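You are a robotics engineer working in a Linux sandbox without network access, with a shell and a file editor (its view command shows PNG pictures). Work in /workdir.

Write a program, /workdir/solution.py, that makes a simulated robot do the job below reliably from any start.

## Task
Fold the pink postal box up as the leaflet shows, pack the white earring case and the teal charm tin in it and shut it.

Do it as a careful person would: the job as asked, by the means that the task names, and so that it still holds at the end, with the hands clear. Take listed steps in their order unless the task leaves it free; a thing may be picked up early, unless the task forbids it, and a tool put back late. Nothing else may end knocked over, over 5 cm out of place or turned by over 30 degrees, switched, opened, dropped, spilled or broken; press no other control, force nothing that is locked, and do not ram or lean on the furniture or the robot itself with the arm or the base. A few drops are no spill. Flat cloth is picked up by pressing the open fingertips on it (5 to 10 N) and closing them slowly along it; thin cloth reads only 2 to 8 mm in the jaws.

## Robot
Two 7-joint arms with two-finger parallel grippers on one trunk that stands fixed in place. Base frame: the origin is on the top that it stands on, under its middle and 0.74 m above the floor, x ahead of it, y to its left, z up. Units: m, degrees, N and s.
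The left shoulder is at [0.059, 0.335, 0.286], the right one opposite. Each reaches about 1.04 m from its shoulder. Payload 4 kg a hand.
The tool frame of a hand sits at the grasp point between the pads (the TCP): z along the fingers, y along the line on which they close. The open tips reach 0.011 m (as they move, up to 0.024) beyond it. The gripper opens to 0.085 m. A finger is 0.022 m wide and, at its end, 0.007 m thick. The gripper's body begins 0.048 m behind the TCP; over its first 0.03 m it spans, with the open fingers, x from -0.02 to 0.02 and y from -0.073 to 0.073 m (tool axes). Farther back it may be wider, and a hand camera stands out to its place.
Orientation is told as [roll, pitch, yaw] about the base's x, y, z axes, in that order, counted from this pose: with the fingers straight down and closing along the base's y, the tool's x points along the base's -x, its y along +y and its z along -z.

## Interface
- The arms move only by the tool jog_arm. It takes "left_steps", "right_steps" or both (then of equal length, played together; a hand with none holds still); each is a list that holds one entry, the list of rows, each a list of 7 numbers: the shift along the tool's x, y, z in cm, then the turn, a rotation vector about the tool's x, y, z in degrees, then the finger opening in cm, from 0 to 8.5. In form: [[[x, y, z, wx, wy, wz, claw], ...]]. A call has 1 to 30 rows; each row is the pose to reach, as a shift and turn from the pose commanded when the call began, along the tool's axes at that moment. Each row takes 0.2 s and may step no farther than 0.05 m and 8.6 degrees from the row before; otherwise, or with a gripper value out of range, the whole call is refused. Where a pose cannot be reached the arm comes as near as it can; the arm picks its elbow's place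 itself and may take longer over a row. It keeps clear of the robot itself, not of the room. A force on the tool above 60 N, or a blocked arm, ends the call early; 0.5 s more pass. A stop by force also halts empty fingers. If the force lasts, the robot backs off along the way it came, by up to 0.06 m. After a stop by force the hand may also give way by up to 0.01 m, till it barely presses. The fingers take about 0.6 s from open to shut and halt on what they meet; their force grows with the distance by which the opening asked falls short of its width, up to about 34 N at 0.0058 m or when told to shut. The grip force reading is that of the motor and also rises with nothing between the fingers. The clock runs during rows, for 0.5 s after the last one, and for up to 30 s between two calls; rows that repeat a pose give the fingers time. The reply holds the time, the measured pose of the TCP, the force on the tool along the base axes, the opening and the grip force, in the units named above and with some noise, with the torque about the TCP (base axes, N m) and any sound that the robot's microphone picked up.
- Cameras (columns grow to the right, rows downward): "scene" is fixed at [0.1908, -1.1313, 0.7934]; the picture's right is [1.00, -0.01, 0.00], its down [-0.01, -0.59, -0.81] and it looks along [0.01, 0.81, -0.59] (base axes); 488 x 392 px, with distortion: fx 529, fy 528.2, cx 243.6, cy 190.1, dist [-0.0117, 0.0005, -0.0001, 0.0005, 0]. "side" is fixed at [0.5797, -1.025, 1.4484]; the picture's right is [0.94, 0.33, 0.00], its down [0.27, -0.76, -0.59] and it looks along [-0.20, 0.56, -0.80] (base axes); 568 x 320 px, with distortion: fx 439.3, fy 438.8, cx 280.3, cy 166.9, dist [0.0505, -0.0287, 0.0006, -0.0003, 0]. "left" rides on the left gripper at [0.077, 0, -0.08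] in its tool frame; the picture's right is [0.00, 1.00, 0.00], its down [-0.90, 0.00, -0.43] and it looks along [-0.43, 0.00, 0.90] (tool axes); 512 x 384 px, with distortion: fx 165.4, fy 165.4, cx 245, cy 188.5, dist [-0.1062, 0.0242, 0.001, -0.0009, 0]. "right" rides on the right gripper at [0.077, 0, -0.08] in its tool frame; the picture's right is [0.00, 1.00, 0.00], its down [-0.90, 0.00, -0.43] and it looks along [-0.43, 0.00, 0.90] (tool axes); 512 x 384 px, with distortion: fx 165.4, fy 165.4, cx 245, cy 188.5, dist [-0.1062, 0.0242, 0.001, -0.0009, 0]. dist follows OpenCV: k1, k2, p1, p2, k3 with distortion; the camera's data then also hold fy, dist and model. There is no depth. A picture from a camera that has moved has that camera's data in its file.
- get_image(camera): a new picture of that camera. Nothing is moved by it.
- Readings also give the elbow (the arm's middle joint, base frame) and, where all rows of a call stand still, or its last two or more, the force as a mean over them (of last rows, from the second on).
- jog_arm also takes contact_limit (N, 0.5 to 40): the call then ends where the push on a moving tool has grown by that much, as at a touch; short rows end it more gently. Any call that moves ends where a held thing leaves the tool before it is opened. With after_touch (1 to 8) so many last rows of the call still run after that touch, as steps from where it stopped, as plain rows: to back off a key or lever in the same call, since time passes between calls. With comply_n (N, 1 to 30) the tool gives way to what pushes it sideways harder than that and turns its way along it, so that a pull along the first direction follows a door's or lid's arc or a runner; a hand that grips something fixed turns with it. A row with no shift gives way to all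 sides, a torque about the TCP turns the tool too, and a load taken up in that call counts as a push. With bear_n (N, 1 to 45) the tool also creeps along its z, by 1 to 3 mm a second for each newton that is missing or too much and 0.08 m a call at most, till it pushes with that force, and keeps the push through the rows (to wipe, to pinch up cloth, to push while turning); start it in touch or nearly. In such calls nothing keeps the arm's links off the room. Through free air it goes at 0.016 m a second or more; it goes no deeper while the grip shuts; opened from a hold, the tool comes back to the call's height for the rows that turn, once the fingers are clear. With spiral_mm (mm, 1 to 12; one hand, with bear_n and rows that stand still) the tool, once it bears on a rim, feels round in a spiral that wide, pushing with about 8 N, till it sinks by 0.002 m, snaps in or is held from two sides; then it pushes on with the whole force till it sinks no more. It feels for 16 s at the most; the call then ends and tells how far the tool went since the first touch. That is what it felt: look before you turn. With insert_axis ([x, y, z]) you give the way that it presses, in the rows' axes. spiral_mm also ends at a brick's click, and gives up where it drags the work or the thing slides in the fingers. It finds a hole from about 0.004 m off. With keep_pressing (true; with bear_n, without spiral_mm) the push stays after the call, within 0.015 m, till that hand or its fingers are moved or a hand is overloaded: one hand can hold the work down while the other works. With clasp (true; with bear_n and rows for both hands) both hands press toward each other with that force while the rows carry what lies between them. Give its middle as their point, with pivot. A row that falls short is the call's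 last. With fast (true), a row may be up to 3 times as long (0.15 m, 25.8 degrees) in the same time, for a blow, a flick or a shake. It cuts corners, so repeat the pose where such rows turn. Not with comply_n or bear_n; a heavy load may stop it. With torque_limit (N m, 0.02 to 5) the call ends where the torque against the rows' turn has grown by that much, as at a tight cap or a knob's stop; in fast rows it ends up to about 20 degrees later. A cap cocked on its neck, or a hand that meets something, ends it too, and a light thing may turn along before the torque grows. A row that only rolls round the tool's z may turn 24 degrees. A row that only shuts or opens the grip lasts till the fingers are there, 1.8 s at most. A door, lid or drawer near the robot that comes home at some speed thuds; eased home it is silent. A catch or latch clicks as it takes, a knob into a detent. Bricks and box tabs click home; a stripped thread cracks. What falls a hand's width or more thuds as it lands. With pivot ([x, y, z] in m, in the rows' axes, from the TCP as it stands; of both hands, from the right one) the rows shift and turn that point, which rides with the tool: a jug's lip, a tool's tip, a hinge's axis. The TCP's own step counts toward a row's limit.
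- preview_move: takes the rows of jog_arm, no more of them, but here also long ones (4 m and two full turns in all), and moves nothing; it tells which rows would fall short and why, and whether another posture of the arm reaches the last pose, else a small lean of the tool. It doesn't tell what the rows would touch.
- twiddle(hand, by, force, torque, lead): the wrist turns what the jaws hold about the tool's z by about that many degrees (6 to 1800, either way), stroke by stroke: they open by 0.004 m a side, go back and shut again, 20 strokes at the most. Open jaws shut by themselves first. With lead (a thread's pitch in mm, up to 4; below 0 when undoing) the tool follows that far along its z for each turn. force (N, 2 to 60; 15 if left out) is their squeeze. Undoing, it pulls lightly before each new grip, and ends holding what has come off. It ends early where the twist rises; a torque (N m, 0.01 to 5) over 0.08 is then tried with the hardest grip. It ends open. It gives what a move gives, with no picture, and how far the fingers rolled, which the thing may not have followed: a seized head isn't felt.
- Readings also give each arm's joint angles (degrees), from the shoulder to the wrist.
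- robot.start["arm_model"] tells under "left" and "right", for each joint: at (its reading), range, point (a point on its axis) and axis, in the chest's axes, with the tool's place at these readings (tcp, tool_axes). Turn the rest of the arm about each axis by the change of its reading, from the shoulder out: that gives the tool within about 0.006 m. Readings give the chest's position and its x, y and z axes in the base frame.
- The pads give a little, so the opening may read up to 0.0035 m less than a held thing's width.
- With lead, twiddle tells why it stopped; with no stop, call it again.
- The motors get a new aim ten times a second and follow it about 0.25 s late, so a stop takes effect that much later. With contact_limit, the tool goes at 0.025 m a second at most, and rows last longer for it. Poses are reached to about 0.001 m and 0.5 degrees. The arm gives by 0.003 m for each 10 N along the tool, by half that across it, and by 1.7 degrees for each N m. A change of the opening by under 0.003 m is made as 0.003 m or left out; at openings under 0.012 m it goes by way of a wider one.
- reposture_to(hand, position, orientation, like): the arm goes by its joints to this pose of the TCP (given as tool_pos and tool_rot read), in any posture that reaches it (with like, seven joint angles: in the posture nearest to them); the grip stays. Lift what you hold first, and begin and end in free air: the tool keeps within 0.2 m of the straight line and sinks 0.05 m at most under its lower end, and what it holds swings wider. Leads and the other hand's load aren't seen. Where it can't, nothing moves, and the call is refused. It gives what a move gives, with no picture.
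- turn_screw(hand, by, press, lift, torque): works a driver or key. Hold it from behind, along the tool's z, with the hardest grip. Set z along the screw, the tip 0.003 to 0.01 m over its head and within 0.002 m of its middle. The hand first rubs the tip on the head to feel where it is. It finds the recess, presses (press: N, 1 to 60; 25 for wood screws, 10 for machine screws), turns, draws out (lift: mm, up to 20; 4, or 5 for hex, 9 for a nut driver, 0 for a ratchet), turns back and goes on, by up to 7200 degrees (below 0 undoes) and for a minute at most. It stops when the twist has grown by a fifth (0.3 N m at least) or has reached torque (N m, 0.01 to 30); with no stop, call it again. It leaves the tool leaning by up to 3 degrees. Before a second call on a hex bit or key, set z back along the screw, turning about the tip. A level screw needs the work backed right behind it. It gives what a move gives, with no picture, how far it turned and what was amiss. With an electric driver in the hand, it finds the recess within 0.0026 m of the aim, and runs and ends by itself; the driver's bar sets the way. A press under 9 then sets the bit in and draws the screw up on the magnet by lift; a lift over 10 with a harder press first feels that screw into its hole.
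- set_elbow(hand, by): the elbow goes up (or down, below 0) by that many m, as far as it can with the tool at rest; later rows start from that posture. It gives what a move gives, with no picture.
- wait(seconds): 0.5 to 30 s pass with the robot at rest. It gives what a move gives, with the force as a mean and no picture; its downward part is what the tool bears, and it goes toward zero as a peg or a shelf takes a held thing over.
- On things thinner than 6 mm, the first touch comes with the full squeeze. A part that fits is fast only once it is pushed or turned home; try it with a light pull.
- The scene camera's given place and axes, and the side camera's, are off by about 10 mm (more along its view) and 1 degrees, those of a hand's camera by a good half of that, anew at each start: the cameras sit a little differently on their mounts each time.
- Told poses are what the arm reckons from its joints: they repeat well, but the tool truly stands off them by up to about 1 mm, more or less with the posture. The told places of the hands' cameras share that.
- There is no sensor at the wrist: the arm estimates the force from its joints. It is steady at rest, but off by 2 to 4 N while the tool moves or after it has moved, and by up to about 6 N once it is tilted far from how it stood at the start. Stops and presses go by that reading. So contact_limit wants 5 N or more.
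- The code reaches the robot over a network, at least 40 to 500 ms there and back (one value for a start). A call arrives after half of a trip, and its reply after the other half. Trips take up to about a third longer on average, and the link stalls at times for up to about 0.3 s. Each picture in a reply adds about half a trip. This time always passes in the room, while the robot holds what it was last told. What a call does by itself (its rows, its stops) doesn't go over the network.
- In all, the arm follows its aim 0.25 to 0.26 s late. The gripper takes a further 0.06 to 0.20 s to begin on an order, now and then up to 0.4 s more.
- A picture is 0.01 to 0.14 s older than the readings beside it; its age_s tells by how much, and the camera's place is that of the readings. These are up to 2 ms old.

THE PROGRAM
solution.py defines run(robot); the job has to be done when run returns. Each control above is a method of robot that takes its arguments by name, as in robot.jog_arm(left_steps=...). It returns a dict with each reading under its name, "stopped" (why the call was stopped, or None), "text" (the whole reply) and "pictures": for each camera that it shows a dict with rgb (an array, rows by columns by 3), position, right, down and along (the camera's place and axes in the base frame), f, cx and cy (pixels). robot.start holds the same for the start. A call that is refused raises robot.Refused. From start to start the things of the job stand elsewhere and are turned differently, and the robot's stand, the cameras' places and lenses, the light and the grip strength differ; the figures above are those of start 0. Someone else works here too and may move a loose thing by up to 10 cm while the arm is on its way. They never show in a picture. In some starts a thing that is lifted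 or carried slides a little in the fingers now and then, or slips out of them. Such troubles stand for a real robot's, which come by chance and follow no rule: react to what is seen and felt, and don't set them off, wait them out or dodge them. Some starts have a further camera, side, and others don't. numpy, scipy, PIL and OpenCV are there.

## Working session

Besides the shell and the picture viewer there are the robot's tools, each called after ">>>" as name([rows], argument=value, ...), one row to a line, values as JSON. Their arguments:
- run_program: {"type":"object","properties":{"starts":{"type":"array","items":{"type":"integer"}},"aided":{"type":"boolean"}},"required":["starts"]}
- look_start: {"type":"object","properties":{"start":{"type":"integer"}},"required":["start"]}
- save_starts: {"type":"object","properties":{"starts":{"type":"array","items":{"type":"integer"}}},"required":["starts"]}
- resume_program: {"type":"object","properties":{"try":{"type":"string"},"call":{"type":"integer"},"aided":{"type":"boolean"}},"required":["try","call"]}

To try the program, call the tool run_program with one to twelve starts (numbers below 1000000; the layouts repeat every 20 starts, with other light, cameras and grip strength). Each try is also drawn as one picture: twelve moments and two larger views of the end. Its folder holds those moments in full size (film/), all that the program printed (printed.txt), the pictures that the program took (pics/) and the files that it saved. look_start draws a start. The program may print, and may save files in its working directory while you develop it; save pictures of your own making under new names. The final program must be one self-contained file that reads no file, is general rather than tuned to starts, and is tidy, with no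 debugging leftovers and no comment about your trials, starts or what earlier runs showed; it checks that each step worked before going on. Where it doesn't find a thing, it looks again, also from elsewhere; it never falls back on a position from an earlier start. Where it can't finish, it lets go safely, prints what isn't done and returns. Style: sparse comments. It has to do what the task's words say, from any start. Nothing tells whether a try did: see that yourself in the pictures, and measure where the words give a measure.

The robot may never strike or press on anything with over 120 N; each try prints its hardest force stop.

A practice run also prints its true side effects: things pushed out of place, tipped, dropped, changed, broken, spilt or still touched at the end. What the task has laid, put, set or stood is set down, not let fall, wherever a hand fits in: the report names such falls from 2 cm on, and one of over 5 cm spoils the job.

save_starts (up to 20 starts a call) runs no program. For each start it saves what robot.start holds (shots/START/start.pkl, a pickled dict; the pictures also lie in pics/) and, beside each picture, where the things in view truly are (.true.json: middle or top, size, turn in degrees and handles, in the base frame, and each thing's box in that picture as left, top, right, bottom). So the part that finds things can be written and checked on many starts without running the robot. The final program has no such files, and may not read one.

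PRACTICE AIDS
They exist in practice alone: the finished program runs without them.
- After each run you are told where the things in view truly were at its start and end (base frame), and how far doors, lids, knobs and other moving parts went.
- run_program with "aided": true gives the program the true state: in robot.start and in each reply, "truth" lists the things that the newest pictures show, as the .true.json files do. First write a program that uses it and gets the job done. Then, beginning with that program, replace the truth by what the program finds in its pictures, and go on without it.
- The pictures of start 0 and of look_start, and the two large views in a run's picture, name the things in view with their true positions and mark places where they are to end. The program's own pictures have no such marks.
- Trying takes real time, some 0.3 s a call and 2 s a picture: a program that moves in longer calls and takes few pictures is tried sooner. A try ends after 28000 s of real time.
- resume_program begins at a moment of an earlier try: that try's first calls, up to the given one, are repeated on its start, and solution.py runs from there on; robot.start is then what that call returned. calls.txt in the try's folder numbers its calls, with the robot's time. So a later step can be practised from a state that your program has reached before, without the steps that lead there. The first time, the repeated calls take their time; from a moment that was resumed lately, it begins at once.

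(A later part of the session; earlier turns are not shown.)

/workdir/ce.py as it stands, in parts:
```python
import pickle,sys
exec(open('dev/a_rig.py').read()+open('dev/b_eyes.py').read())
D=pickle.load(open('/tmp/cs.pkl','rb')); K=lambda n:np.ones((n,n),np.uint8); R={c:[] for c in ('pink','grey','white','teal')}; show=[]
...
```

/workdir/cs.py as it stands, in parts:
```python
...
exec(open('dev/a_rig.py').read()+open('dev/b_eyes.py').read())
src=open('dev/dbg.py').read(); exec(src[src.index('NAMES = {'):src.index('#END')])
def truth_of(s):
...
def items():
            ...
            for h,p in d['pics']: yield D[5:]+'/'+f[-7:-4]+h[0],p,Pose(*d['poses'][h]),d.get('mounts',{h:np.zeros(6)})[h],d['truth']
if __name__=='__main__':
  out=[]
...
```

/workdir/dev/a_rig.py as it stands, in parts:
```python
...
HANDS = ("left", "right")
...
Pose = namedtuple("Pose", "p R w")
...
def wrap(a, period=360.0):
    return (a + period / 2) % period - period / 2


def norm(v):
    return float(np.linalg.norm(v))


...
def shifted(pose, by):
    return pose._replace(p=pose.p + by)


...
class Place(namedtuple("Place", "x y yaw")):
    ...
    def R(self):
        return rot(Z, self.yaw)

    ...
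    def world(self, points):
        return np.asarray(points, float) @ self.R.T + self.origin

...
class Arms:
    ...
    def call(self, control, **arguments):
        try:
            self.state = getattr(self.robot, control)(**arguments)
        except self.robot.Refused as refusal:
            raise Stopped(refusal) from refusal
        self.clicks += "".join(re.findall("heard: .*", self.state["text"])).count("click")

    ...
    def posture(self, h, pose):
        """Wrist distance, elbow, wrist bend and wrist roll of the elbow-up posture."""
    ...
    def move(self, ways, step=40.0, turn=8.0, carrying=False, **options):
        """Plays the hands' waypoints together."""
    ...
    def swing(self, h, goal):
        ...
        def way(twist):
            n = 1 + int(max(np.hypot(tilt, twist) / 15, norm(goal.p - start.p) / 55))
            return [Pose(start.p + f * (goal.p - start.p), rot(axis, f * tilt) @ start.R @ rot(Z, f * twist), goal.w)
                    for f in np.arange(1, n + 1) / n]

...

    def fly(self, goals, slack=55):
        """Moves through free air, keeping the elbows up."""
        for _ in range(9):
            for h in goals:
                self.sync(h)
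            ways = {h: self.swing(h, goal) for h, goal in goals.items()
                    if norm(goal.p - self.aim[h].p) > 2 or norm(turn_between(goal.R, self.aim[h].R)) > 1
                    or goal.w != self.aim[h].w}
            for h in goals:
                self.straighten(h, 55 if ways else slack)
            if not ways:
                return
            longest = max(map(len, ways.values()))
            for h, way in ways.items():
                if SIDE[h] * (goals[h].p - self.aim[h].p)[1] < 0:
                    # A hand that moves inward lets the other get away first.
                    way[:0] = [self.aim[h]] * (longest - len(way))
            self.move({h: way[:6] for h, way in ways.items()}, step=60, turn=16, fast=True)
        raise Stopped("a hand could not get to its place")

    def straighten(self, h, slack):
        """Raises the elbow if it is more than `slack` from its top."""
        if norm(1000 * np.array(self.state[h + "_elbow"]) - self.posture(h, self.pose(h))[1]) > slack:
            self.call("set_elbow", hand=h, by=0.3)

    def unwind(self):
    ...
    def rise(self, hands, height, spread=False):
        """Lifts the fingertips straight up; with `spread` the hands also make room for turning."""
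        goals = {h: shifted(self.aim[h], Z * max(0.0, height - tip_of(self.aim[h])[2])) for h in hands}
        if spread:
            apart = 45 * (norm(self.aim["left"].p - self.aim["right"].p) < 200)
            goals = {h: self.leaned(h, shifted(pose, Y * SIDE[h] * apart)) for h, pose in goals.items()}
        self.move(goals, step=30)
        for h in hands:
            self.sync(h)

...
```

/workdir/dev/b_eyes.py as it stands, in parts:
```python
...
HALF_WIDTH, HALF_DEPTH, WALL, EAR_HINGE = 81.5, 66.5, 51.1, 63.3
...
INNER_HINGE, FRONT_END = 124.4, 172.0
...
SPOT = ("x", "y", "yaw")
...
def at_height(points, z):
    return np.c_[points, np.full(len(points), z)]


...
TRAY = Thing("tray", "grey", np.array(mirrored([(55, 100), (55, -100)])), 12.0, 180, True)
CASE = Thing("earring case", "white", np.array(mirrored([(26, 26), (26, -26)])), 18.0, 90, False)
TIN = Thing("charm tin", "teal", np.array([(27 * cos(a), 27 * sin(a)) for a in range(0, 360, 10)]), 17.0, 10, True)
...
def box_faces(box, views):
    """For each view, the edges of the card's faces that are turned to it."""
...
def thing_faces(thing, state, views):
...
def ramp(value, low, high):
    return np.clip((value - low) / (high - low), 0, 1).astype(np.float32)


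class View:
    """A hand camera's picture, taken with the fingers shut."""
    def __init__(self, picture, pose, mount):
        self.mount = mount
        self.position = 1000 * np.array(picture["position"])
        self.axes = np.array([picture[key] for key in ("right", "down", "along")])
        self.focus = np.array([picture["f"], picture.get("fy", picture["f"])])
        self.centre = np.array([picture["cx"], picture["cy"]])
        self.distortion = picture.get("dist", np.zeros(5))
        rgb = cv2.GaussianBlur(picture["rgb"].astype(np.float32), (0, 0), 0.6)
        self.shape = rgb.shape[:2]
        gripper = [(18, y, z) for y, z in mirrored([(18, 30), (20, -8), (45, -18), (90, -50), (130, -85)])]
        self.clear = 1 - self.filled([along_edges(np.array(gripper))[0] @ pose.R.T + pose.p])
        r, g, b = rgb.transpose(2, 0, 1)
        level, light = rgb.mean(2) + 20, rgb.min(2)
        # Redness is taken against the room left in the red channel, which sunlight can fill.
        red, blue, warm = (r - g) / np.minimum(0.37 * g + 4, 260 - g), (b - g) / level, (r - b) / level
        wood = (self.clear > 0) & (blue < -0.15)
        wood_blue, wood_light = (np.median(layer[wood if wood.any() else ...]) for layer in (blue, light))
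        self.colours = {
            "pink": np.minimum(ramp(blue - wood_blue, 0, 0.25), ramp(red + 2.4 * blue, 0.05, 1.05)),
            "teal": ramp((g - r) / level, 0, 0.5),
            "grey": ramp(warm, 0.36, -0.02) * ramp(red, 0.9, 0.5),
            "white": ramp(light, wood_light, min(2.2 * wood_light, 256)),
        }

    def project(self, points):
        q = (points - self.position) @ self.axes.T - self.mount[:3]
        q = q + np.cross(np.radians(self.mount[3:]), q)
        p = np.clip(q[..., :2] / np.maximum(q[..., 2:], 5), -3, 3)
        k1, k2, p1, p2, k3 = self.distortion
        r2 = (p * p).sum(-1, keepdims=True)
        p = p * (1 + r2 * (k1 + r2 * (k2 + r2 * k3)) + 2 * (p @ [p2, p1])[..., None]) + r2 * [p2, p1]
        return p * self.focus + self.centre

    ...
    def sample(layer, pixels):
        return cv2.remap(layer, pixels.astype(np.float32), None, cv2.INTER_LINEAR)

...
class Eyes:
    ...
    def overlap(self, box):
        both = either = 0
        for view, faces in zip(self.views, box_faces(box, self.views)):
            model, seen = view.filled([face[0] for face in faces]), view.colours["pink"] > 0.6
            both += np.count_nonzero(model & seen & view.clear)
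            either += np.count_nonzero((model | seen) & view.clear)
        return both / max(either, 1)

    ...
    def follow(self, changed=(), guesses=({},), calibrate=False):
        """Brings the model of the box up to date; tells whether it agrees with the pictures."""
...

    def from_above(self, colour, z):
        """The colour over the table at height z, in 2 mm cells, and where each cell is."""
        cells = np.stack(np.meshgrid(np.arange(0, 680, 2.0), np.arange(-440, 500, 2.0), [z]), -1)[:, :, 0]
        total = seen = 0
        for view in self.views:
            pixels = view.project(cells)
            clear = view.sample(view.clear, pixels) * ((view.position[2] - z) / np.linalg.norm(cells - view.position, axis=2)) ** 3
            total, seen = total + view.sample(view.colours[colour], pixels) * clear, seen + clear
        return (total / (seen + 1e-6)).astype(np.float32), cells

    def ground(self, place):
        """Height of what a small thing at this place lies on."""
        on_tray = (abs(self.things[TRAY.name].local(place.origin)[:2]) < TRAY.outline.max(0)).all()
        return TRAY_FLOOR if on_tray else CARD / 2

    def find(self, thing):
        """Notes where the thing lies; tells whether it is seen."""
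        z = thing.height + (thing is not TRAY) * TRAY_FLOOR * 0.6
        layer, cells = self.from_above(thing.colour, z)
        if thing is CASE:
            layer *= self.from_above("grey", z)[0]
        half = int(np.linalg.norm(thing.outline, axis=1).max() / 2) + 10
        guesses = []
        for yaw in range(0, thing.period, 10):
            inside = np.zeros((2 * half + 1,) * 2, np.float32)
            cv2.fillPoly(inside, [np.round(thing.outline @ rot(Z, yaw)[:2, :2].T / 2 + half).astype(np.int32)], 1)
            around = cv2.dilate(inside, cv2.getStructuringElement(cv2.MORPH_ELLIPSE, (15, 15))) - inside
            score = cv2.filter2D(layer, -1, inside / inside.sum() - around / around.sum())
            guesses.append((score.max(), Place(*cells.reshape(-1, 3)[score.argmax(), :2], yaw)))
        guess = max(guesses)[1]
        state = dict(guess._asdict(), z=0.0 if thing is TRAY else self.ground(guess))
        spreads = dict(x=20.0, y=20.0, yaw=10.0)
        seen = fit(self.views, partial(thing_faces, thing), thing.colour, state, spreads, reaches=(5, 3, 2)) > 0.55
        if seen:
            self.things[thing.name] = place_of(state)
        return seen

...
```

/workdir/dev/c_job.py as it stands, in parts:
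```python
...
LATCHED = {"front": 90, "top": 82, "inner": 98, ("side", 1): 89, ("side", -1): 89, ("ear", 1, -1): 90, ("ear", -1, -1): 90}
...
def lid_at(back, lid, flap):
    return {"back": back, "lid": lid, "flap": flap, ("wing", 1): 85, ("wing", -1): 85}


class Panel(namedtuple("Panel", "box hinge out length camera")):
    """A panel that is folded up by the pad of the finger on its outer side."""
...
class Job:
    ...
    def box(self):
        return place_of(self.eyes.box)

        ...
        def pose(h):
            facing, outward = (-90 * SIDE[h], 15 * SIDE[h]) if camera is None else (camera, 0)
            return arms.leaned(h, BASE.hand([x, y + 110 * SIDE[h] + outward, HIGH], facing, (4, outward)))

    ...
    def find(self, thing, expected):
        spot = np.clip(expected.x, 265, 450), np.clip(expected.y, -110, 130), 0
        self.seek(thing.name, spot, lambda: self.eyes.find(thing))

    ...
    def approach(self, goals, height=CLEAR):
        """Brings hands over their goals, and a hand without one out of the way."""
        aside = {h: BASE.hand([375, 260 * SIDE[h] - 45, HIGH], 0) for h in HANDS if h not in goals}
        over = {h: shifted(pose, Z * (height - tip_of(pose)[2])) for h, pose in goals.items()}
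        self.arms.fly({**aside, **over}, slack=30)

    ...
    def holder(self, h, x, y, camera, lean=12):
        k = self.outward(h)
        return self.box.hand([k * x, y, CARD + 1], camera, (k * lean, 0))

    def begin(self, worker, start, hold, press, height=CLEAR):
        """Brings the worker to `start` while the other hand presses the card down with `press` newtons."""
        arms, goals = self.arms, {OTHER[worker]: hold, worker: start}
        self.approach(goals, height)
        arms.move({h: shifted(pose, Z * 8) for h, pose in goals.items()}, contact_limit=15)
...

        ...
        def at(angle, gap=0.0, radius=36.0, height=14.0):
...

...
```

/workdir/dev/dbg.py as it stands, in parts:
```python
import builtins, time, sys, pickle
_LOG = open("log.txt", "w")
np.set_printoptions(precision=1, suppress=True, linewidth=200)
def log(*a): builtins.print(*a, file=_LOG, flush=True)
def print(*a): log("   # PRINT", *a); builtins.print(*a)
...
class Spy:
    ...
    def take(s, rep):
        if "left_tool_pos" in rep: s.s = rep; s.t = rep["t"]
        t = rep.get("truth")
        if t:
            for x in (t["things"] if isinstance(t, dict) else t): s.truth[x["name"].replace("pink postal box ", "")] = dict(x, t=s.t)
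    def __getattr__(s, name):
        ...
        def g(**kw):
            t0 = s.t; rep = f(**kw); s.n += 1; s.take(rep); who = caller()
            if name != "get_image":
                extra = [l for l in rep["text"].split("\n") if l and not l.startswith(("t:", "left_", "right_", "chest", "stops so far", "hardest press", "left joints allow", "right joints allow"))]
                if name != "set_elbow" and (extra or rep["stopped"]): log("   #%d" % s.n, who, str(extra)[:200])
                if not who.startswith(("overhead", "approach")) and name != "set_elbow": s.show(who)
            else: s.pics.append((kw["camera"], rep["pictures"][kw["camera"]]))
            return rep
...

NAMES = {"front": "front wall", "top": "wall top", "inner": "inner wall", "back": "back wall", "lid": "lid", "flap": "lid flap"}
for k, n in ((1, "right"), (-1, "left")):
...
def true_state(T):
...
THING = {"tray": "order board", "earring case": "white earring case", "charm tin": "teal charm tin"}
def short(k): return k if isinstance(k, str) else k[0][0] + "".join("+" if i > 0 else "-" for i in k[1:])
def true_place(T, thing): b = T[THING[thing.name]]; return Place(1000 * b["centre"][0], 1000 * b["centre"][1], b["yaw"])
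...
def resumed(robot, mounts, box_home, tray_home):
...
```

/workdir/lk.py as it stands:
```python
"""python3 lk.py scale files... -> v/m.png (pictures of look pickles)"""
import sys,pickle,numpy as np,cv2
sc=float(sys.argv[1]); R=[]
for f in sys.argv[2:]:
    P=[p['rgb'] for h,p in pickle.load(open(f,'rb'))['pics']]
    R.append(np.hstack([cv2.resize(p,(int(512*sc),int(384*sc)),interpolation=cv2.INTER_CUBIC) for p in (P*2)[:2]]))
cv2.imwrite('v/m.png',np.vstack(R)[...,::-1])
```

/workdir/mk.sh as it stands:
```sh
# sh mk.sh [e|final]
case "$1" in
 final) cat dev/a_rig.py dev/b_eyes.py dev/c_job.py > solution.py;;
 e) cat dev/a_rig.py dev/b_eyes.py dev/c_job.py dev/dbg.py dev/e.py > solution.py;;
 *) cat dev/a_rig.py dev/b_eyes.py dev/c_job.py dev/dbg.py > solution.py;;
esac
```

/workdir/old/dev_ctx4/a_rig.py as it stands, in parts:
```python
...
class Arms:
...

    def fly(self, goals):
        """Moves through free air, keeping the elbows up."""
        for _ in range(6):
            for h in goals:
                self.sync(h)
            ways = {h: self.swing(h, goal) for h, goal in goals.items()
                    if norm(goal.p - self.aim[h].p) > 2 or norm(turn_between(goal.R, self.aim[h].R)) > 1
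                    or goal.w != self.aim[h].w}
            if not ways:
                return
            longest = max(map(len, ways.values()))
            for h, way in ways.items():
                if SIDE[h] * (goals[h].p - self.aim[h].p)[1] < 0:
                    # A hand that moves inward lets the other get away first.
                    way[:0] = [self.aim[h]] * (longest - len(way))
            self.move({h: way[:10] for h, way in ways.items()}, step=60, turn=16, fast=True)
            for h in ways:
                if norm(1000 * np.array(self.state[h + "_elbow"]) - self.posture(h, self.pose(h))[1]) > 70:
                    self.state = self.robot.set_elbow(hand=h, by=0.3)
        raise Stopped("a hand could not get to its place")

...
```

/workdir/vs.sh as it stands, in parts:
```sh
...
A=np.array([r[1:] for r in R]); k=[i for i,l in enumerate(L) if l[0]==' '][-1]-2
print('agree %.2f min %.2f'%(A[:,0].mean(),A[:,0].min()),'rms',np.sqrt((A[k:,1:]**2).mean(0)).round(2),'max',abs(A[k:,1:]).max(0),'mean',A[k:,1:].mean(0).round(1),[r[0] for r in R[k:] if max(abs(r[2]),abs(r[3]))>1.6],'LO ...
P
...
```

View /workdir/v/m.png

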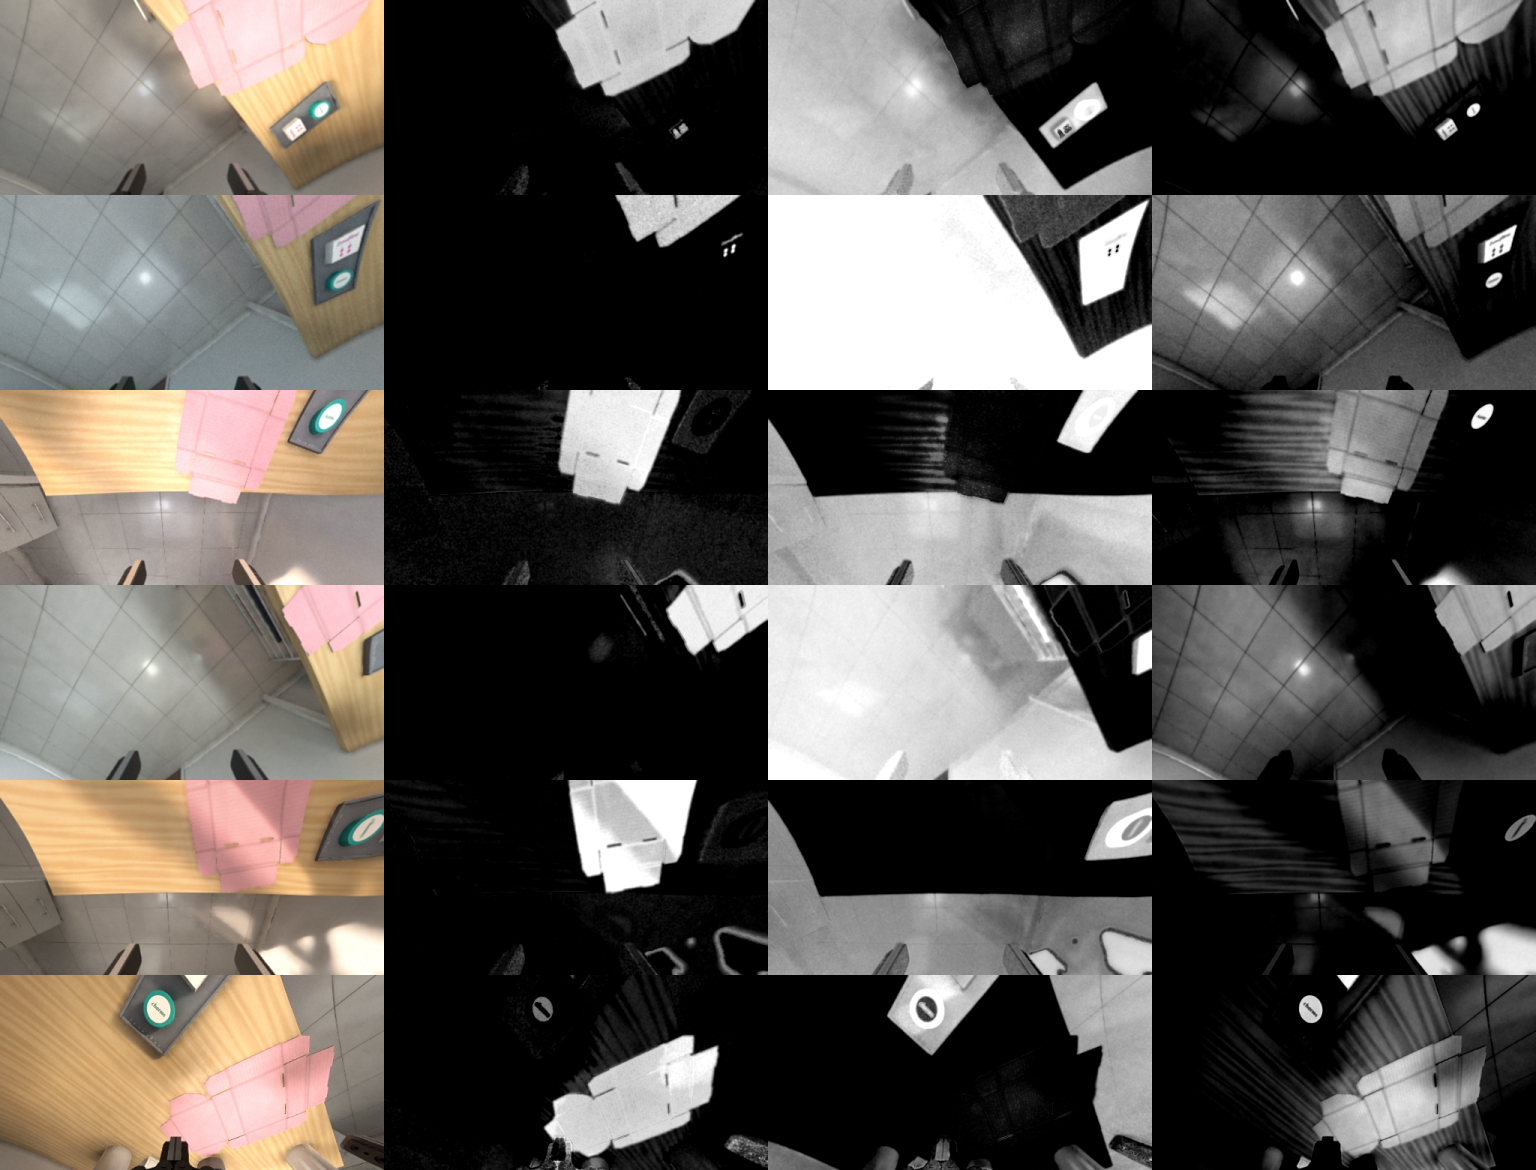

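```bash
cd /workdir && python3 - <<'E'
s=open('dev/b_eyes.py').read()
s=s.replace("np.minimum(0.37 * g + 4, 260 - g)","np.minimum(0.37 * g + 4, 260 - g.clip(0, 222))")
s=s.replace('''        red, blue, warm = (r - g) / np.minimum(0.37 * g + 4, 260 - g.clip(0, 222)), (b - g) / level, (r - b) / level
''','''        red, blue = (r - g) / np.minimum(0.37 * g + 4, 260 - g.clip(0, 222)), (b - g) / level
''')
s=s.replace('''        self.colours = {
            "pink": np.minimum(ramp(blue - wood_blue, 0, 0.25), ramp(red + 2.4 * blue, 0.05, 1.05)),
''','''        pink = np.minimum(ramp(blue - wood_blue, 0, 0.25), ramp(red + 2.4 * blue, 0.05, 1.05))
        self.colours = {
            "pink": pink,
''').replace('ramp(warm, 0.36','ramp((r - b) / level, 0.36').replace('min(2.2 * wood_light, 256)),','min(2.2 * wood_light, 256)) * (1 - 0.6 * pink),')
open('dev/b_eyes.py','w').write(s)
E
cat > vt.py <<'E'
"""offline vision test: python3 vt.py [-f] [-s] [-v] data/DIR... (priors = truth + noise)"""
import sys,glob,pickle,time
exec(open('dev/a_rig.py').read()+open('dev/b_eyes.py').read()+open('dev/c_job.py').read())
np.set_printoptions(precision=1,suppress=True,linewidth=200)
src=open('dev/dbg.py').read(); exec(src[src.index('NAMES = {'):src.index('#END')])
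_fit=fit
def fit(*a,**k):
    fit.last=_fit(*a,**k); return fit.last
def load(E,f):
    d=pickle.load(open(f,'rb'))
    return [View(p,Pose(*d['poses'][h]),E.mounts[h]) for h,p in d['pics']],true_state(d['truth']),d
def draw(E,d,faces,name,sc=2):
    out=[]
    for (h,p),v,F in zip(d['pics'],E.views[-2:],faces[-2:]):
        im=cv2.resize(p['rgb'],None,fx=sc,fy=sc,interpolation=cv2.INTER_CUBIC)
        for f in F:
            for u in v.project(f[0]): cv2.circle(im,tuple(np.round((u+.5)*sc-.5).astype(int).tolist()),0,(0,0,255),1)
        out.append(im)
    cv2.imwrite(name,np.hstack(out)[...,::-1])
def eyes_for(D):
    E=Eyes(None); F=sorted(glob.glob(D+'/look*.pkl')); d=pickle.load(open(F[-1],'rb'))
    if 'mounts' in d: E.mounts=d['mounts']
    elif D.endswith('_5'): E.mounts={'left':np.array([2.2,.4,-7.1,-.6,.4,-.4]),'right':np.array([7.1,-1.6,14.1,-.7,.2,-.2])}
    else:
        E.views=sum((load(E,f)[0] for f in F[7:10]),[]); E.box.update(load(E,F[8])[1]); E.follow(calibrate=True)
    return E,F
if __name__=='__main__':
  rs=np.random.RandomState(0)
  for D in [a for a in sys.argv[1:] if a[0]!='-']:
    E,F=eyes_for(D); R=[]; notes=[]; prev=None; FR={t.name:[] for t in (TRAY,CASE,TIN)}
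    for f in F:
        E.views,T,d=load(E,f); n=f[-7:-4]
        if '-f' in sys.argv:
            for th in (TRAY,CASE,TIN):
                t=d['truth'].get(THING[th.name])
                if not t or T['lid']>50 or t['t']<d['truth']['pink postal box']['t']: continue
                E.things={TRAY.name:true_place(d['truth'],TRAY)}; P=true_place(d['truth'],th)
                if not any(v.sample(v.clear,v.project(P.world(at_height(th.outline,20)))[None]).all() for v in E.views): continue
                ok=E.find(th); e=np.subtract(E.things[th.name],P) if ok else np.zeros(3); e[2]=wrap(e[2],th.period)*(th is not TIN)
                FR[th.name].append((fit.last,*e))
                if not ok or abs(e).max()>3.5: notes.append('%s %s a%.2f %s'%(n,th.colour,fit.last,e if ok else 'none'))
            continue
        if len(E.views)<2: continue
        E.locked=set(LATCHED) if T['inner']>80 else set()
        ch=[k for k in NAMES if k not in E.locked and prev and abs(T[k]-prev[k])>10][:1] if '-s' in sys.argv else []
        prev=T; E.box.update(T); E.box.update({k:T[k]+rs.randn()*s for k,s in zip(SPOT,(4,4,1.5))}); E.box.update({k:LATCHED[k] for k in E.locked})
        E.search=lambda:None
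        ok=E.follow(ch); B=E.box; e=np.array([B['x']-T['x'],B['y']-T['y'],wrap(B['yaw']-T['yaw'])]); R.append((fit.last,*e))
        bad=['%s%.0f/%.0f'%(short(k)+':',B[k],T[k]) for k in NAMES if k not in E.locked and (abs(B[k]-T[k])>8 or k in ch)]
        if not ok or abs(e).max()>2 or bad or fit.last<.7: notes.append('%s a%.2f %s %s'%(n,fit.last,e if abs(e).max()>2 else '',' '.join(bad)))
        if '-v' in sys.argv: draw(E,d,box_faces(B,E.views),'v/f%s.png'%n)
    for k,r in ({'box':R} if R else FR).items():
        A=np.array(r)
        if len(A): print(D,k,len(A),'agree %.2f min %.2f'%(A[:,0].mean(),A[:,0].min()),'rms',np.sqrt((A[:,1:]**2).mean(0)),'mean',A[:,1:].mean(0))
    print('   ',' | '.join(notes)[:900])
E
(python3 vt.py -s data/045_5 data/047_5 data/048_19 > /tmp/a.txt &  python3 vt.py -s data/045_6 data/048_13 > /tmp/b.txt; wait); cat /tmp/a.txt /tmp/b.txt; (python3 vt.py -f data/045_5 data/047_5 data/048_19 > /tmp/a.txt &  python3 vt.py -f data/045_6 data/048_13 > /tmp/b.txt; wait); cat /tmp/a.txt /tmp/b.txt
```

```text
data/045_5 box 30 agree 0.89 min 0.78 rms [0.8 0.8 0.3] mean [-0.3  0.4  0.1]
    109 a0.98  s+:81/81 | 124 a0.91  s-:81/81 | 136 a0.86  e+-:80/83 | 148 a0.84  e+-:91/83 e--:87/84 | 181 a0.87 [ 0.4  2.1 -0.1] front:41/41 e+-:92/83 | 224 a0.90  e-+:88/88 | 236 a0.91  e++:88/88 | 250 a0.87  back:42/43 | 265 a0.87  w-:81/83 | 279 a0.88  w+:81/83 | 294 a0.90  flap:59/60 | 311 a0.89  w+:64/83 | 330 a0.89  w+:67/83
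data/047_5 box 10 agree 0.96 min 0.84 rms [1.2 1.  0.6] mean [ 0.6 -0.4  0.4]
    029 a0.98 [ 0.9 -2.1  0.6] back:95/90 | 044 a0.98  lid:79/93 | 060 a0.99  lid:80/93 | 069 a0.98  lid:80/93 | 078 a0.99  lid:77/93 | 087 a0.99  lid:80/93 | 099 a0.99  lid:78/93
data/048_19 box 12 agree 0.94 min 0.85 rms [0.3 0.5 0.2] mean [0.1 0.2 0.1]
    
data/045_6 box 28 agree 0.92 min 0.83 rms [1.4 0.7 0.2] mean [1.3 0.6 0.1]
    008 a0.97 [2.  0.9 0.2]  | 014 a0.90 [2.2 1.5 0.2]  | 022 a0.87 [2.5 0.6 0.1]  | 031 a0.98 [2.2 1.  0.1]  | 096 a0.95  s+:82/82 | 111 a0.92  s-:81/81 | 123 a0.91  e+-:84/83 | 136 a0.89  e--:84/84 | 153 a0.86  front:41/41 | 197 a0.88  e-+:88/88 | 209 a0.94  e++:88/88 | 223 a0.89  back:42/42 | 238 a0.86  w-:82/84 | 252 a0.90  w+:83/84 | 267 a0.87  flap:61/62 | 283 a0.97  w+:75/84
data/048_13 box 25 agree 0.92 min 0.86 rms [0.8 0.6 0.2] mean [ 0.6  0.4 -0.1]
    156 a0.91  s+:81/81 | 181 a0.90  s-:81/81 | 201 a0.88  e+-:88/83 | 223 a0.89  e--:86/82
data/045_5 tray 19 agree 0.85 min 0.72 rms [1.1 2.1 0.3] mean [-0.9  2.1  0.2]
data/045_5 earring case 29 agree 0.99 min 0.94 rms [1.6 0.8 0.5] mean [-1.6 -0.5  0.4]
data/045_5 charm tin 29 agree 0.99 min 0.76 rms [2.5 0.7 0. ] mean [-2.4  0.7  0. ]
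    343 teal a0.76 [-5.6 -0.1 -0. ]
data/045_6 tray 16 agree 0.65 min 0.55 rms [2.7 1.7 0.3] mean [2.4 1.4 0.1]
data/045_6 earring case 27 agree 0.96 min 0.95 rms [0.3 1.  0.7] mean [-0.  -1.   0.5]
data/045_6 charm tin 27 agree 0.97 min 0.57 rms [0.7 0.8 0. ] mean [-0.5  0.5  0. ]
    
data/048_13 tray 6 agree 0.63 min 0.50 rms [1.1 0.8 0.5] mean [-0.8 -0.4  0.1]
data/048_13 earring case 9 agree 0.92 min 0.76 rms [1.2 1.7 0.5] mean [ 0.2 -1.5  0.1]
data/048_13 charm tin 11 agree 0.99 min 0.93 rms [0.8 0.4 0. ] mean [ 0.4 -0.2  0. ]
    085 grey a0.52 none | 110 grey a0.50 noneTraceback (most recent call last):
  File "/workdir/vt.py", line 37, in <module>
    E.things={TRAY.name:true_place(d['truth'],TRAY)}; P=true_place(d['truth'],th)
                        ~~~~~~~~~~^^^^^^^^^^^^^^^^^
  File "<string>", line 17, in true_place
KeyError: 'order board'
```

```bash
cd /workdir && cat > /tmp/q.py <<'E'
import sys; A=sys.argv[1:]; sys.argv=['x']; __name__='x'
exec(open('vt.py').read())
E,F=eyes_for(A[0]); th=eval(A[1]); rows=[]
for n in A[2:]:
    E.views,T,d=load(E,A[0]+'/look%s.pkl'%n); E.things={TRAY.name:true_place(d['truth'],TRAY)}; P=true_place(d['truth'],th); print(E.find(th),fit.last)
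    st=dict(P._asdict(),z=0 if th is TRAY else E.ground(P)); draw(E,d,thing_faces(th,st,E.views),'v/t.png',1)
    rows.append(np.hstack([cv2.imread('v/t.png')]+[np.dstack([255*v.colours[th.colour]]*3).astype(np.uint8) for v in E.views]))
cv2.imwrite('v/m.png',np.vstack(rows))
E
python3 /tmp/q.py data/048_13 TRAY 085 110
```

```text
False 0.5224489795918368
False 0.5
```

View /workdir/v/m.png

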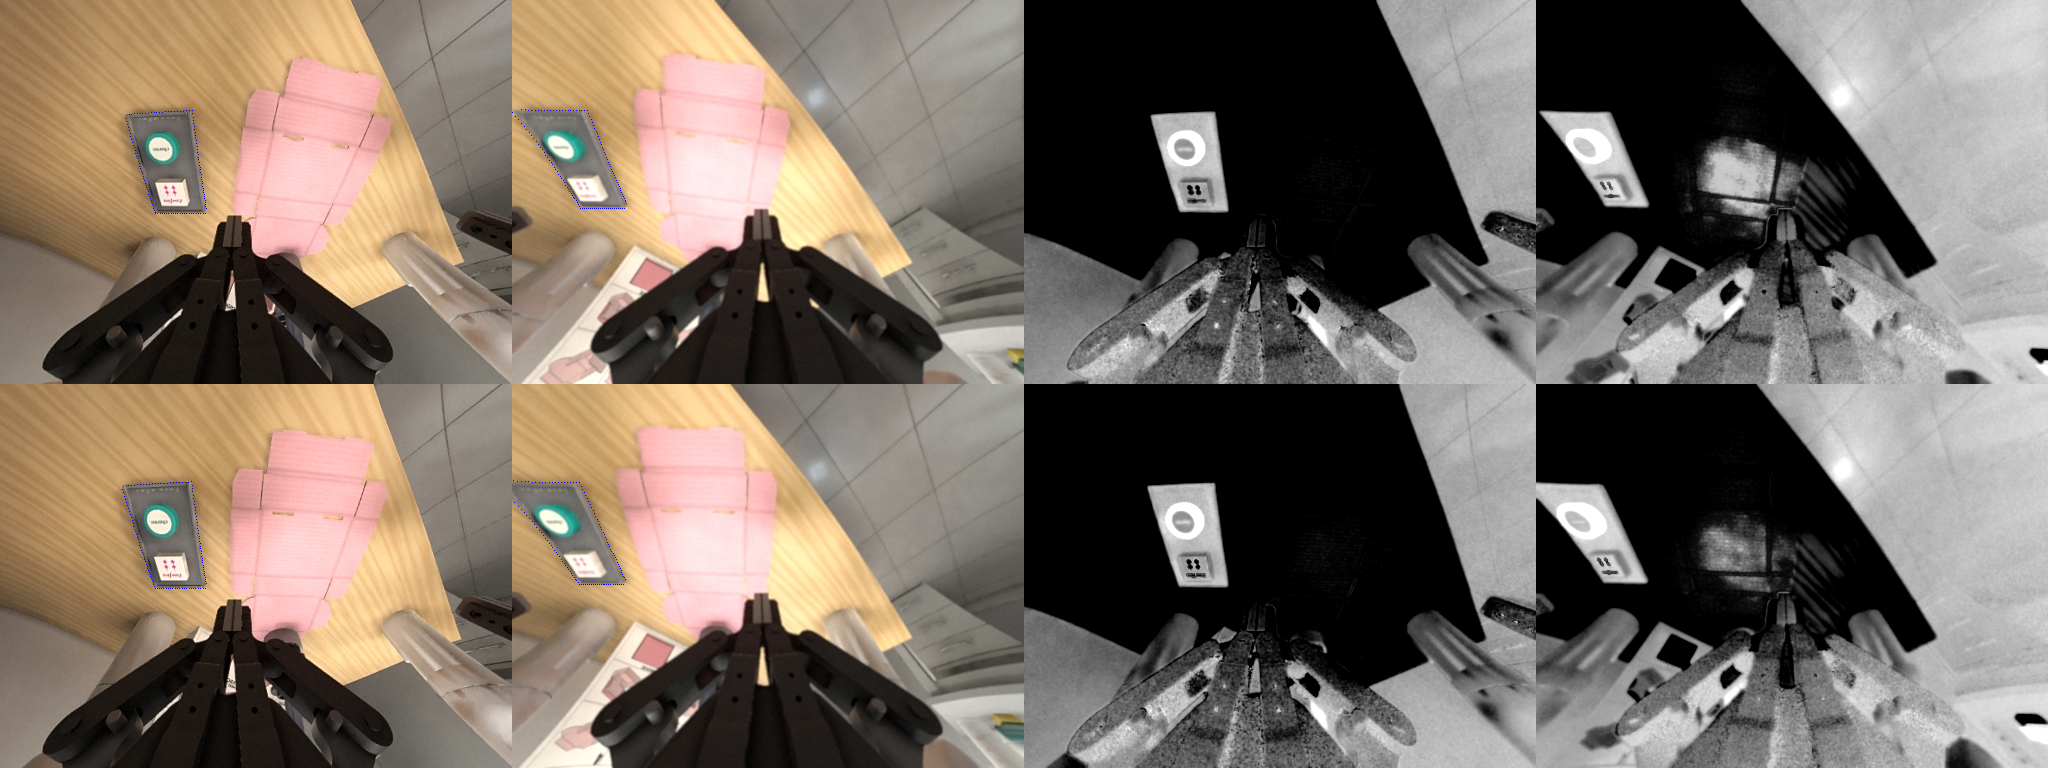

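```bash
cd /workdir && python3 - <<'E'
s=open('dev/b_eyes.py').read()
a=s.index('        level, light = rgb.mean(2)'); b=s.index('    def project(self')
s=s[:a]+'''        level, light = rgb.mean(2) + 20, rgb.min(2)
        red, blue = (r - g) / level, (b - g) / level
        # Sunlight can fill the red channel: take redness against the room that is left in it.
        full_red = (r - g) / np.minimum(0.37 * g + 4, 258 - g)
        wood = (self.clear > 0) & (blue < -0.15)
        wood_red, wood_blue, wood_light = (np.median(layer[wood if wood.any() else ...]) for layer in (red, blue, light))
        self.colours = {
            "pink": np.minimum(ramp(blue - wood_blue, 0, 0.25), ramp(full_red + 2.4 * blue, 0.05, 1.05)),
            "teal": ramp(red, 0, -0.5),
            "grey": np.minimum(ramp(red - blue, wood_red - wood_blue, 0.02), ramp(red + 0.7 * blue, 0.2, 0.05)),
            "white": ramp(light, wood_light, min(2.2 * wood_light, 256)) * ramp(red, 0.45, 0.08),
        }

'''+s[b:]
open('dev/b_eyes.py','w').write(s)
s=open('vt.py').read()
s=s.replace("if not t or T['lid']","if not t or 'order board' not in d['truth'] or T['lid']")
open('vt.py','w').write(s)
E
cat > vs.sh <<'E'
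# sh vs.sh FLAG dirs...
f=$1; shift; echo "$@" | tr ' ' '\n' | xargs -P2 -I{} python3 vt.py $f data/{}
E
sh vs.sh -f 045_5 045_6 047_5 048_13 048_19; sh vs.sh -x 045_5 048_13
```

```text
data/045_6 tray 16 agree 0.68 min 0.46 rms [ 95.4 352.6  70.9] mean [  75.8 -278.1  -56.1]
data/045_6 earring case 27 agree 0.96 min 0.95 rms [0.3 1.  0.6] mean [-0.  -1.   0.5]
data/045_6 charm tin 27 agree 0.96 min 0.36 rms [0.6 0.8 0. ] mean [-0.4  0.6  0. ]
    031 grey a0.46 none | 061 grey a0.65 [ 120.1 -467.9  -89.8] | 066 grey a0.63 [ 120.6 -468.6  -89.9] | 096 grey a0.64 [ 120.1 -470.7  -89.7] | 111 grey a0.65 [ 120.1 -416.5  -89.6] | 123 grey a0.63 [ 119.8 -416.3  -89.4] | 136 grey a0.69 [ 120.  -417.3  -89.6] | 153 grey a0.56 [ 119.8 -412.1  -89.6] | 185 grey a0.62 [ 122.  -460.8  -89.9] | 197 grey a0.63 [ 121.7 -461.3  -89.9] | 197 teal a0.36 none | 209 grey a0.58 [ 122.  -461.4  -89.8]
data/045_5 tray 19 agree 0.92 min 0.85 rms [0.9 1.7 0.3] mean [-0.8  1.6  0.2]
data/045_5 earring case 29 agree 0.99 min 0.94 rms [1.6 0.8 0.6] mean [-1.6 -0.5  0.4]
data/045_5 charm tin 29 agree 0.99 min 0.76 rms [2.5 0.7 0. ] mean [-2.4  0.7  0. ]
    343 teal a0.76 [-5.6 -0.1 -0. ]
    
data/048_19 tray 5 agree 0.97 min 0.95 rms [1.2 0.6 0.2] mean [-1.1 -0.3  0.2]
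data/048_19 earring case 8 agree 0.96 min 0.86 rms [1.  1.5 0.4] mean [-0.9 -1.4  0.3]
data/048_19 charm tin 9 agree 0.98 min 0.89 rms [1.5 0.6 0. ] mean [-1.3 -0.3  0. ]
    
data/048_13 tray 6 agree 0.96 min 0.92 rms [0.5 0.6 0.3] mean [ 0.   0.4 -0.2]
data/048_13 earring case 9 agree 0.89 min 0.78 rms [1.3 1.6 0.5] mean [ 0.2 -1.4  0.1]
data/048_13 charm tin 11 agree 0.99 min 0.93 rms [0.8 0.4 0. ] mean [ 0.4 -0.2  0. ]
    
data/048_13 box 25 agree 0.93 min 0.87 rms [0.8 0.5 0.2] mean [ 0.6  0.4 -0.1]
    
data/045_5 box 30 agree 0.89 min 0.78 rms [0.8 0.8 0.3] mean [-0.3  0.4  0.1]
    181 a0.87 [ 0.4  2.2 -0.1]  | 311 a0.90  w+:64/83 | 330 a0.89  w+:67/83
```

```bash
cd /workdir && python3 - <<'E'
s=open('dev/b_eyes.py').read()
s=s.replace('''        """The colour over the table at height z, in 2 mm cells, and where each cell is."""
        cells = np.stack(np.meshgrid(np.arange(0, 680, 2.0), np.arange(-440, 500, 2.0), [z]), -1)[:, :, 0]
''','''        """The colour at the cells, or `hidden` where no picture shows them."""
''').replace("def from_above(self, colour, z):","def colour_at(self, cells, colour, hidden):")
s=s.replace('''            clear = view.sample(view.clear, pixels) * ((view.position[2] - z) / np.linalg.norm(cells - view.position, axis=2)) ** 3
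''','''            clear = view.sample(view.clear, pixels) * (view.position[2] / np.linalg.norm(cells - view.position, axis=2)) ** 3
''')
s=s.replace("return (total / (seen + 1e-6)).astype(np.float32), cells","return ((total + 1e-6 * hidden) / (seen + 1e-6)).astype(np.float32)")
s=s.replace('''        layer, cells = self.from_above(thing.colour, z)
        if thing is CASE:
            layer *= self.from_above("grey", z)[0]
''','''        cells = np.stack(np.meshgrid(np.arange(0, 680, 2.0), np.arange(-440, 500, 2.0), [z]), -1)[:, :, 0]
        colours = [thing.colour] + ["grey"] * (thing is CASE)
        surely, maybe = (np.prod([self.colour_at(cells, colour, hidden) for colour in colours], 0) for hidden in (0, 1))
''')
s=s.replace("score = cv2.filter2D(layer, -1, inside / inside.sum() - around / around.sum())","score = cv2.filter2D(surely, -1, inside / inside.sum()) - cv2.filter2D(maybe, -1, around / around.sum())")
open('dev/b_eyes.py','w').write(s)
E
sh vs.sh -f 045_5 045_6 047_5 048_13 048_19 | grep -vE "case|tin"
```

```text
data/045_6 tray 16 agree 0.75 min 0.65 rms [2.2 1.3 0.4] mean [2.  1.1 0.2]
    197 teal a0.36 none
    
data/045_5 tray 19 agree 0.92 min 0.85 rms [0.9 1.7 0.3] mean [-0.8  1.6  0.2]
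    343 teal a0.76 [-5.6 -0.1 -0. ]
data/048_19 tray 5 agree 0.97 min 0.95 rms [1.2 0.6 0.2] mean [-1.1 -0.3  0.2]
    
data/048_13 tray 6 agree 0.96 min 0.92 rms [0.5 0.6 0.3] mean [ 0.   0.4 -0.2]
    
```

```bash
cd /workdir && cat > /tmp/q2.py <<'E'
import sys; A=sys.argv[1:]; sys.argv=['x']; __name__='x'
exec(open('vt.py').read())
E,F=eyes_for(A[0]); E.search=lambda:None
for f in F[int(A[1]):]:
    E.views,T,d=load(E,f); E.box.update(T); E.locked=set(LATCHED); E.box.update(LATCHED); E.box.update(x=T['x']+6,y=T['y']-7,yaw=T['yaw']+4)
    G=[lid_at(90, 92, 88)]+[lid_at(back, lid, 62) for back in (40, 52, 65, 90) for lid in (0, 15, 30, 45, 60, 75)]
    ok=E.follow((),G); B=E.box
    print(f[-7:-4],ok,'%.2f'%fit.last,' '.join('%s %.0f/%.0f'%(k,B[k],T[k]) for k in ('x','y','back','lid','flap')),[round(E.overlap({**B,**lid_at(90,l,88)}),3) for l in (93,88,82,75,65)])
E
python3 /tmp/q2.py data/047_5 0; python3 lk.py 1.2 data/047_5/look029.pkl data/047_5/look099.pkl
```

```text
008 True 0.80 x 249/249 y -99/-100 back 39/40 lid 0/-0 flap 64/60 [np.float64(0.172), np.float64(0.172), np.float64(0.172), np.float64(0.171), np.float64(0.17)]
029 True 0.98 x 245/244 y -103/-102 back 96/90 lid 80/93 flap 88/87 [np.float64(0.914), np.float64(0.914), np.float64(0.907), np.float64(0.892), np.float64(0.868)]
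034 True 0.94 x 243/244 y -101/-102 back 86/90 lid 93/93 flap 88/87 [np.float64(0.918), np.float64(0.915), np.float64(0.885), np.float64(0.837), np.float64(0.765)]
044 True 0.99 x 147/145 y -130/-129 back 96/90 lid 78/93 flap 88/87 [np.float64(0.868), np.float64(0.868), np.float64(0.867), np.float64(0.864), np.float64(0.856)]
054 True 0.95 x 146/145 y -129/-129 back 85/90 lid 95/93 flap 88/87 [np.float64(0.918), np.float64(0.914), np.float64(0.892), np.float64(0.866), np.float64(0.827)]
060 True 0.99 x 147/145 y -130/-129 back 96/90 lid 78/93 flap 88/87 [np.float64(0.872), np.float64(0.872), np.float64(0.871), np.float64(0.868), np.float64(0.861)]
069 True 0.99 x 147/145 y -130/-129 back 96/90 lid 80/93 flap 88/87 [np.float64(0.876), np.float64(0.876), np.float64(0.875), np.float64(0.873), np.float64(0.864)]
078 True 0.99 x 147/145 y -130/-129 back 96/90 lid 76/93 flap 88/87 [np.float64(0.876), np.float64(0.876), np.float64(0.875), np.float64(0.872), np.float64(0.865)]
087 True 0.99 x 147/145 y -130/-129 back 96/90 lid 79/93 flap 88/87 [np.float64(0.874), np.float64(0.874), np.float64(0.873), np.float64(0.869), np.float64(0.864)]
099 True 0.99 x 146/145 y -130/-129 back 95/90 lid 77/93 flap 88/87 [np.float64(0.877), np.float64(0.877), np.float64(0.877), np.float64(0.873), np.float64(0.865)]
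```

View /workdir/v/m.png

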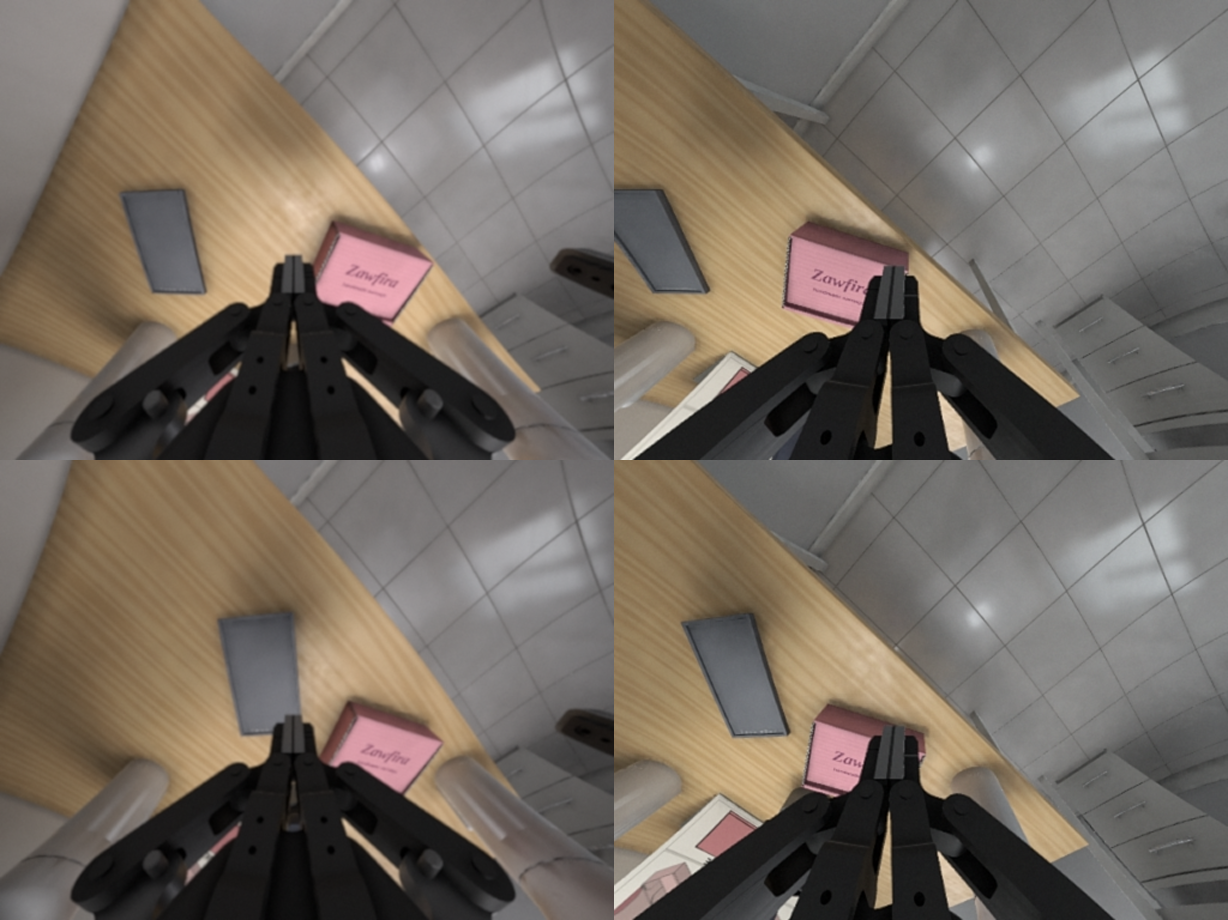

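```bash
cd /workdir && python3 - <<'E'
s=open('dev/a_rig.py').read()
s=s.replace("norm(goal.p - start.p) / 55))","norm(goal.p - start.p) / 47))")
s=s.replace("def fly(self, goals, slack=55):","def fly(self, goals):").replace('''            for h in goals:
                self.straighten(h, 55 if ways else slack)
''','''            self.straighten(goals)
''').replace("self.move({h: way[:6] for h, way in ways.items()}, step=60, turn=16, fast=True)","self.move({h: way[:7] for h, way in ways.items()}, step=48)")
s=s.replace('''    def straighten(self, h, slack):
        """Raises the elbow if it is more than `slack` from its top."""
        if norm(1000 * np.array(self.state[h + "_elbow"]) - self.posture(h, self.pose(h))[1]) > slack:
            self.call("set_elbow", hand=h, by=0.3)
''','''    def straighten(self, hands):
        """Raises an elbow that has swung far from its top, or out past its shoulder."""
        for h in hands:
            elbow = 1000 * np.array(self.state[h + "_elbow"])
            outside = abs(elbow[1]) > abs(self.shoulder[h][1])
            if norm(elbow - self.posture(h, self.pose(h))[1]) > (50 if outside else 65):
                self.call("set_elbow", hand=h, by=0.3)
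''')
s=s.replace('''        if spread:
            apart =''','''        if spread:
            self.straighten(hands)
            apart =''').replace("        self.move(goals, step=30)\n","        self.move(goals, step=30, turn=4)\n")
open('dev/a_rig.py','w').write(s)
s=open('dev/c_job.py').read()
s=s.replace(", slack=30)",")").replace("np.clip(expected.x, 265, 450), np.clip(expected.y, -110, 130)","np.clip(expected.x, 265, 420), np.clip(expected.y, -110, 110)")
open('dev/c_job.py','w').write(s)
s=open('dev/dbg.py').read()
s=s.replace('''            if name != "get_image":
''','''            if name != "get_image":
                builtins.print(s.n, name, who, "%.1f" % (s.t - t0), *("%.0f" % v for h in HANDS for v in [*(1000 * np.array(rep[h + "_elbow"])), *rep[h + "_joint angles"]]), file=_ELB, flush=True)
                if rep["left_elbow"][1] > .365: log("   #%d" % s.n, who, "ELBOW %.0f" % (1000 * rep["left_elbow"][1]))
''').replace('_LOG = open("log.txt", "w")','_LOG = open("log.txt", "w"); _ELB = open("elbow.txt", "w")')
open('dev/dbg.py','w').write(s)
E
cat > dev/e.py <<'E'

def run(robot):
    S, J = resumed(robot, ([9.2,-3.1,-11,-.5,-.3,-.2], [-4,1.4,-10,-.2,-.4,-.1]), (258,-109,27), (481,115,-133)); A = J.arms; h = "right"
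    for k, (sq, mode) in enumerate(((7, "steps"), (7, "one"), (5, "one"), (9, "one"), (4, "one"), (11, "one"), (7, "full"))):
        J.eyes.box.update(true_state(S.truth))
        panel = Panel(J.box, (-10, -HALF_DEPTH), -Y, FRONT_END - HALF_DEPTH, 180); at = panel.finger
        log("----", sq, mode)
        if k == 0: J.begin(h, at(0, 2, -8, 6, 60), J.holder("left", 28, 50, 180, 15), 25)
        else: A.move({h: [shifted(at(0, 2, -10, 6, 60), Z * 10), at(0, 2, -8, 6, 60)]}, step=8)
        P = lambda a: at(a, 2 if a < 5 else 1, sq * (1 - a / 200), 6, 60)
        if mode == "steps":
            for a in (0, 2, 4, 7, 10, 14): A.move({h: P(a)}, step=4)
        else:
            A.move({h: [P(a) for a in (0, 0, 0, 0, 5, 14, *((20, 30, 40, 50) if mode == "full" else ()))]}, step=4)
        if mode != "full": A.move({h: [P(7), P(0), at(0, 2, -8, 6, 60)]}, step=8)
E
sh mk.sh e
```

```text
(no output)
```

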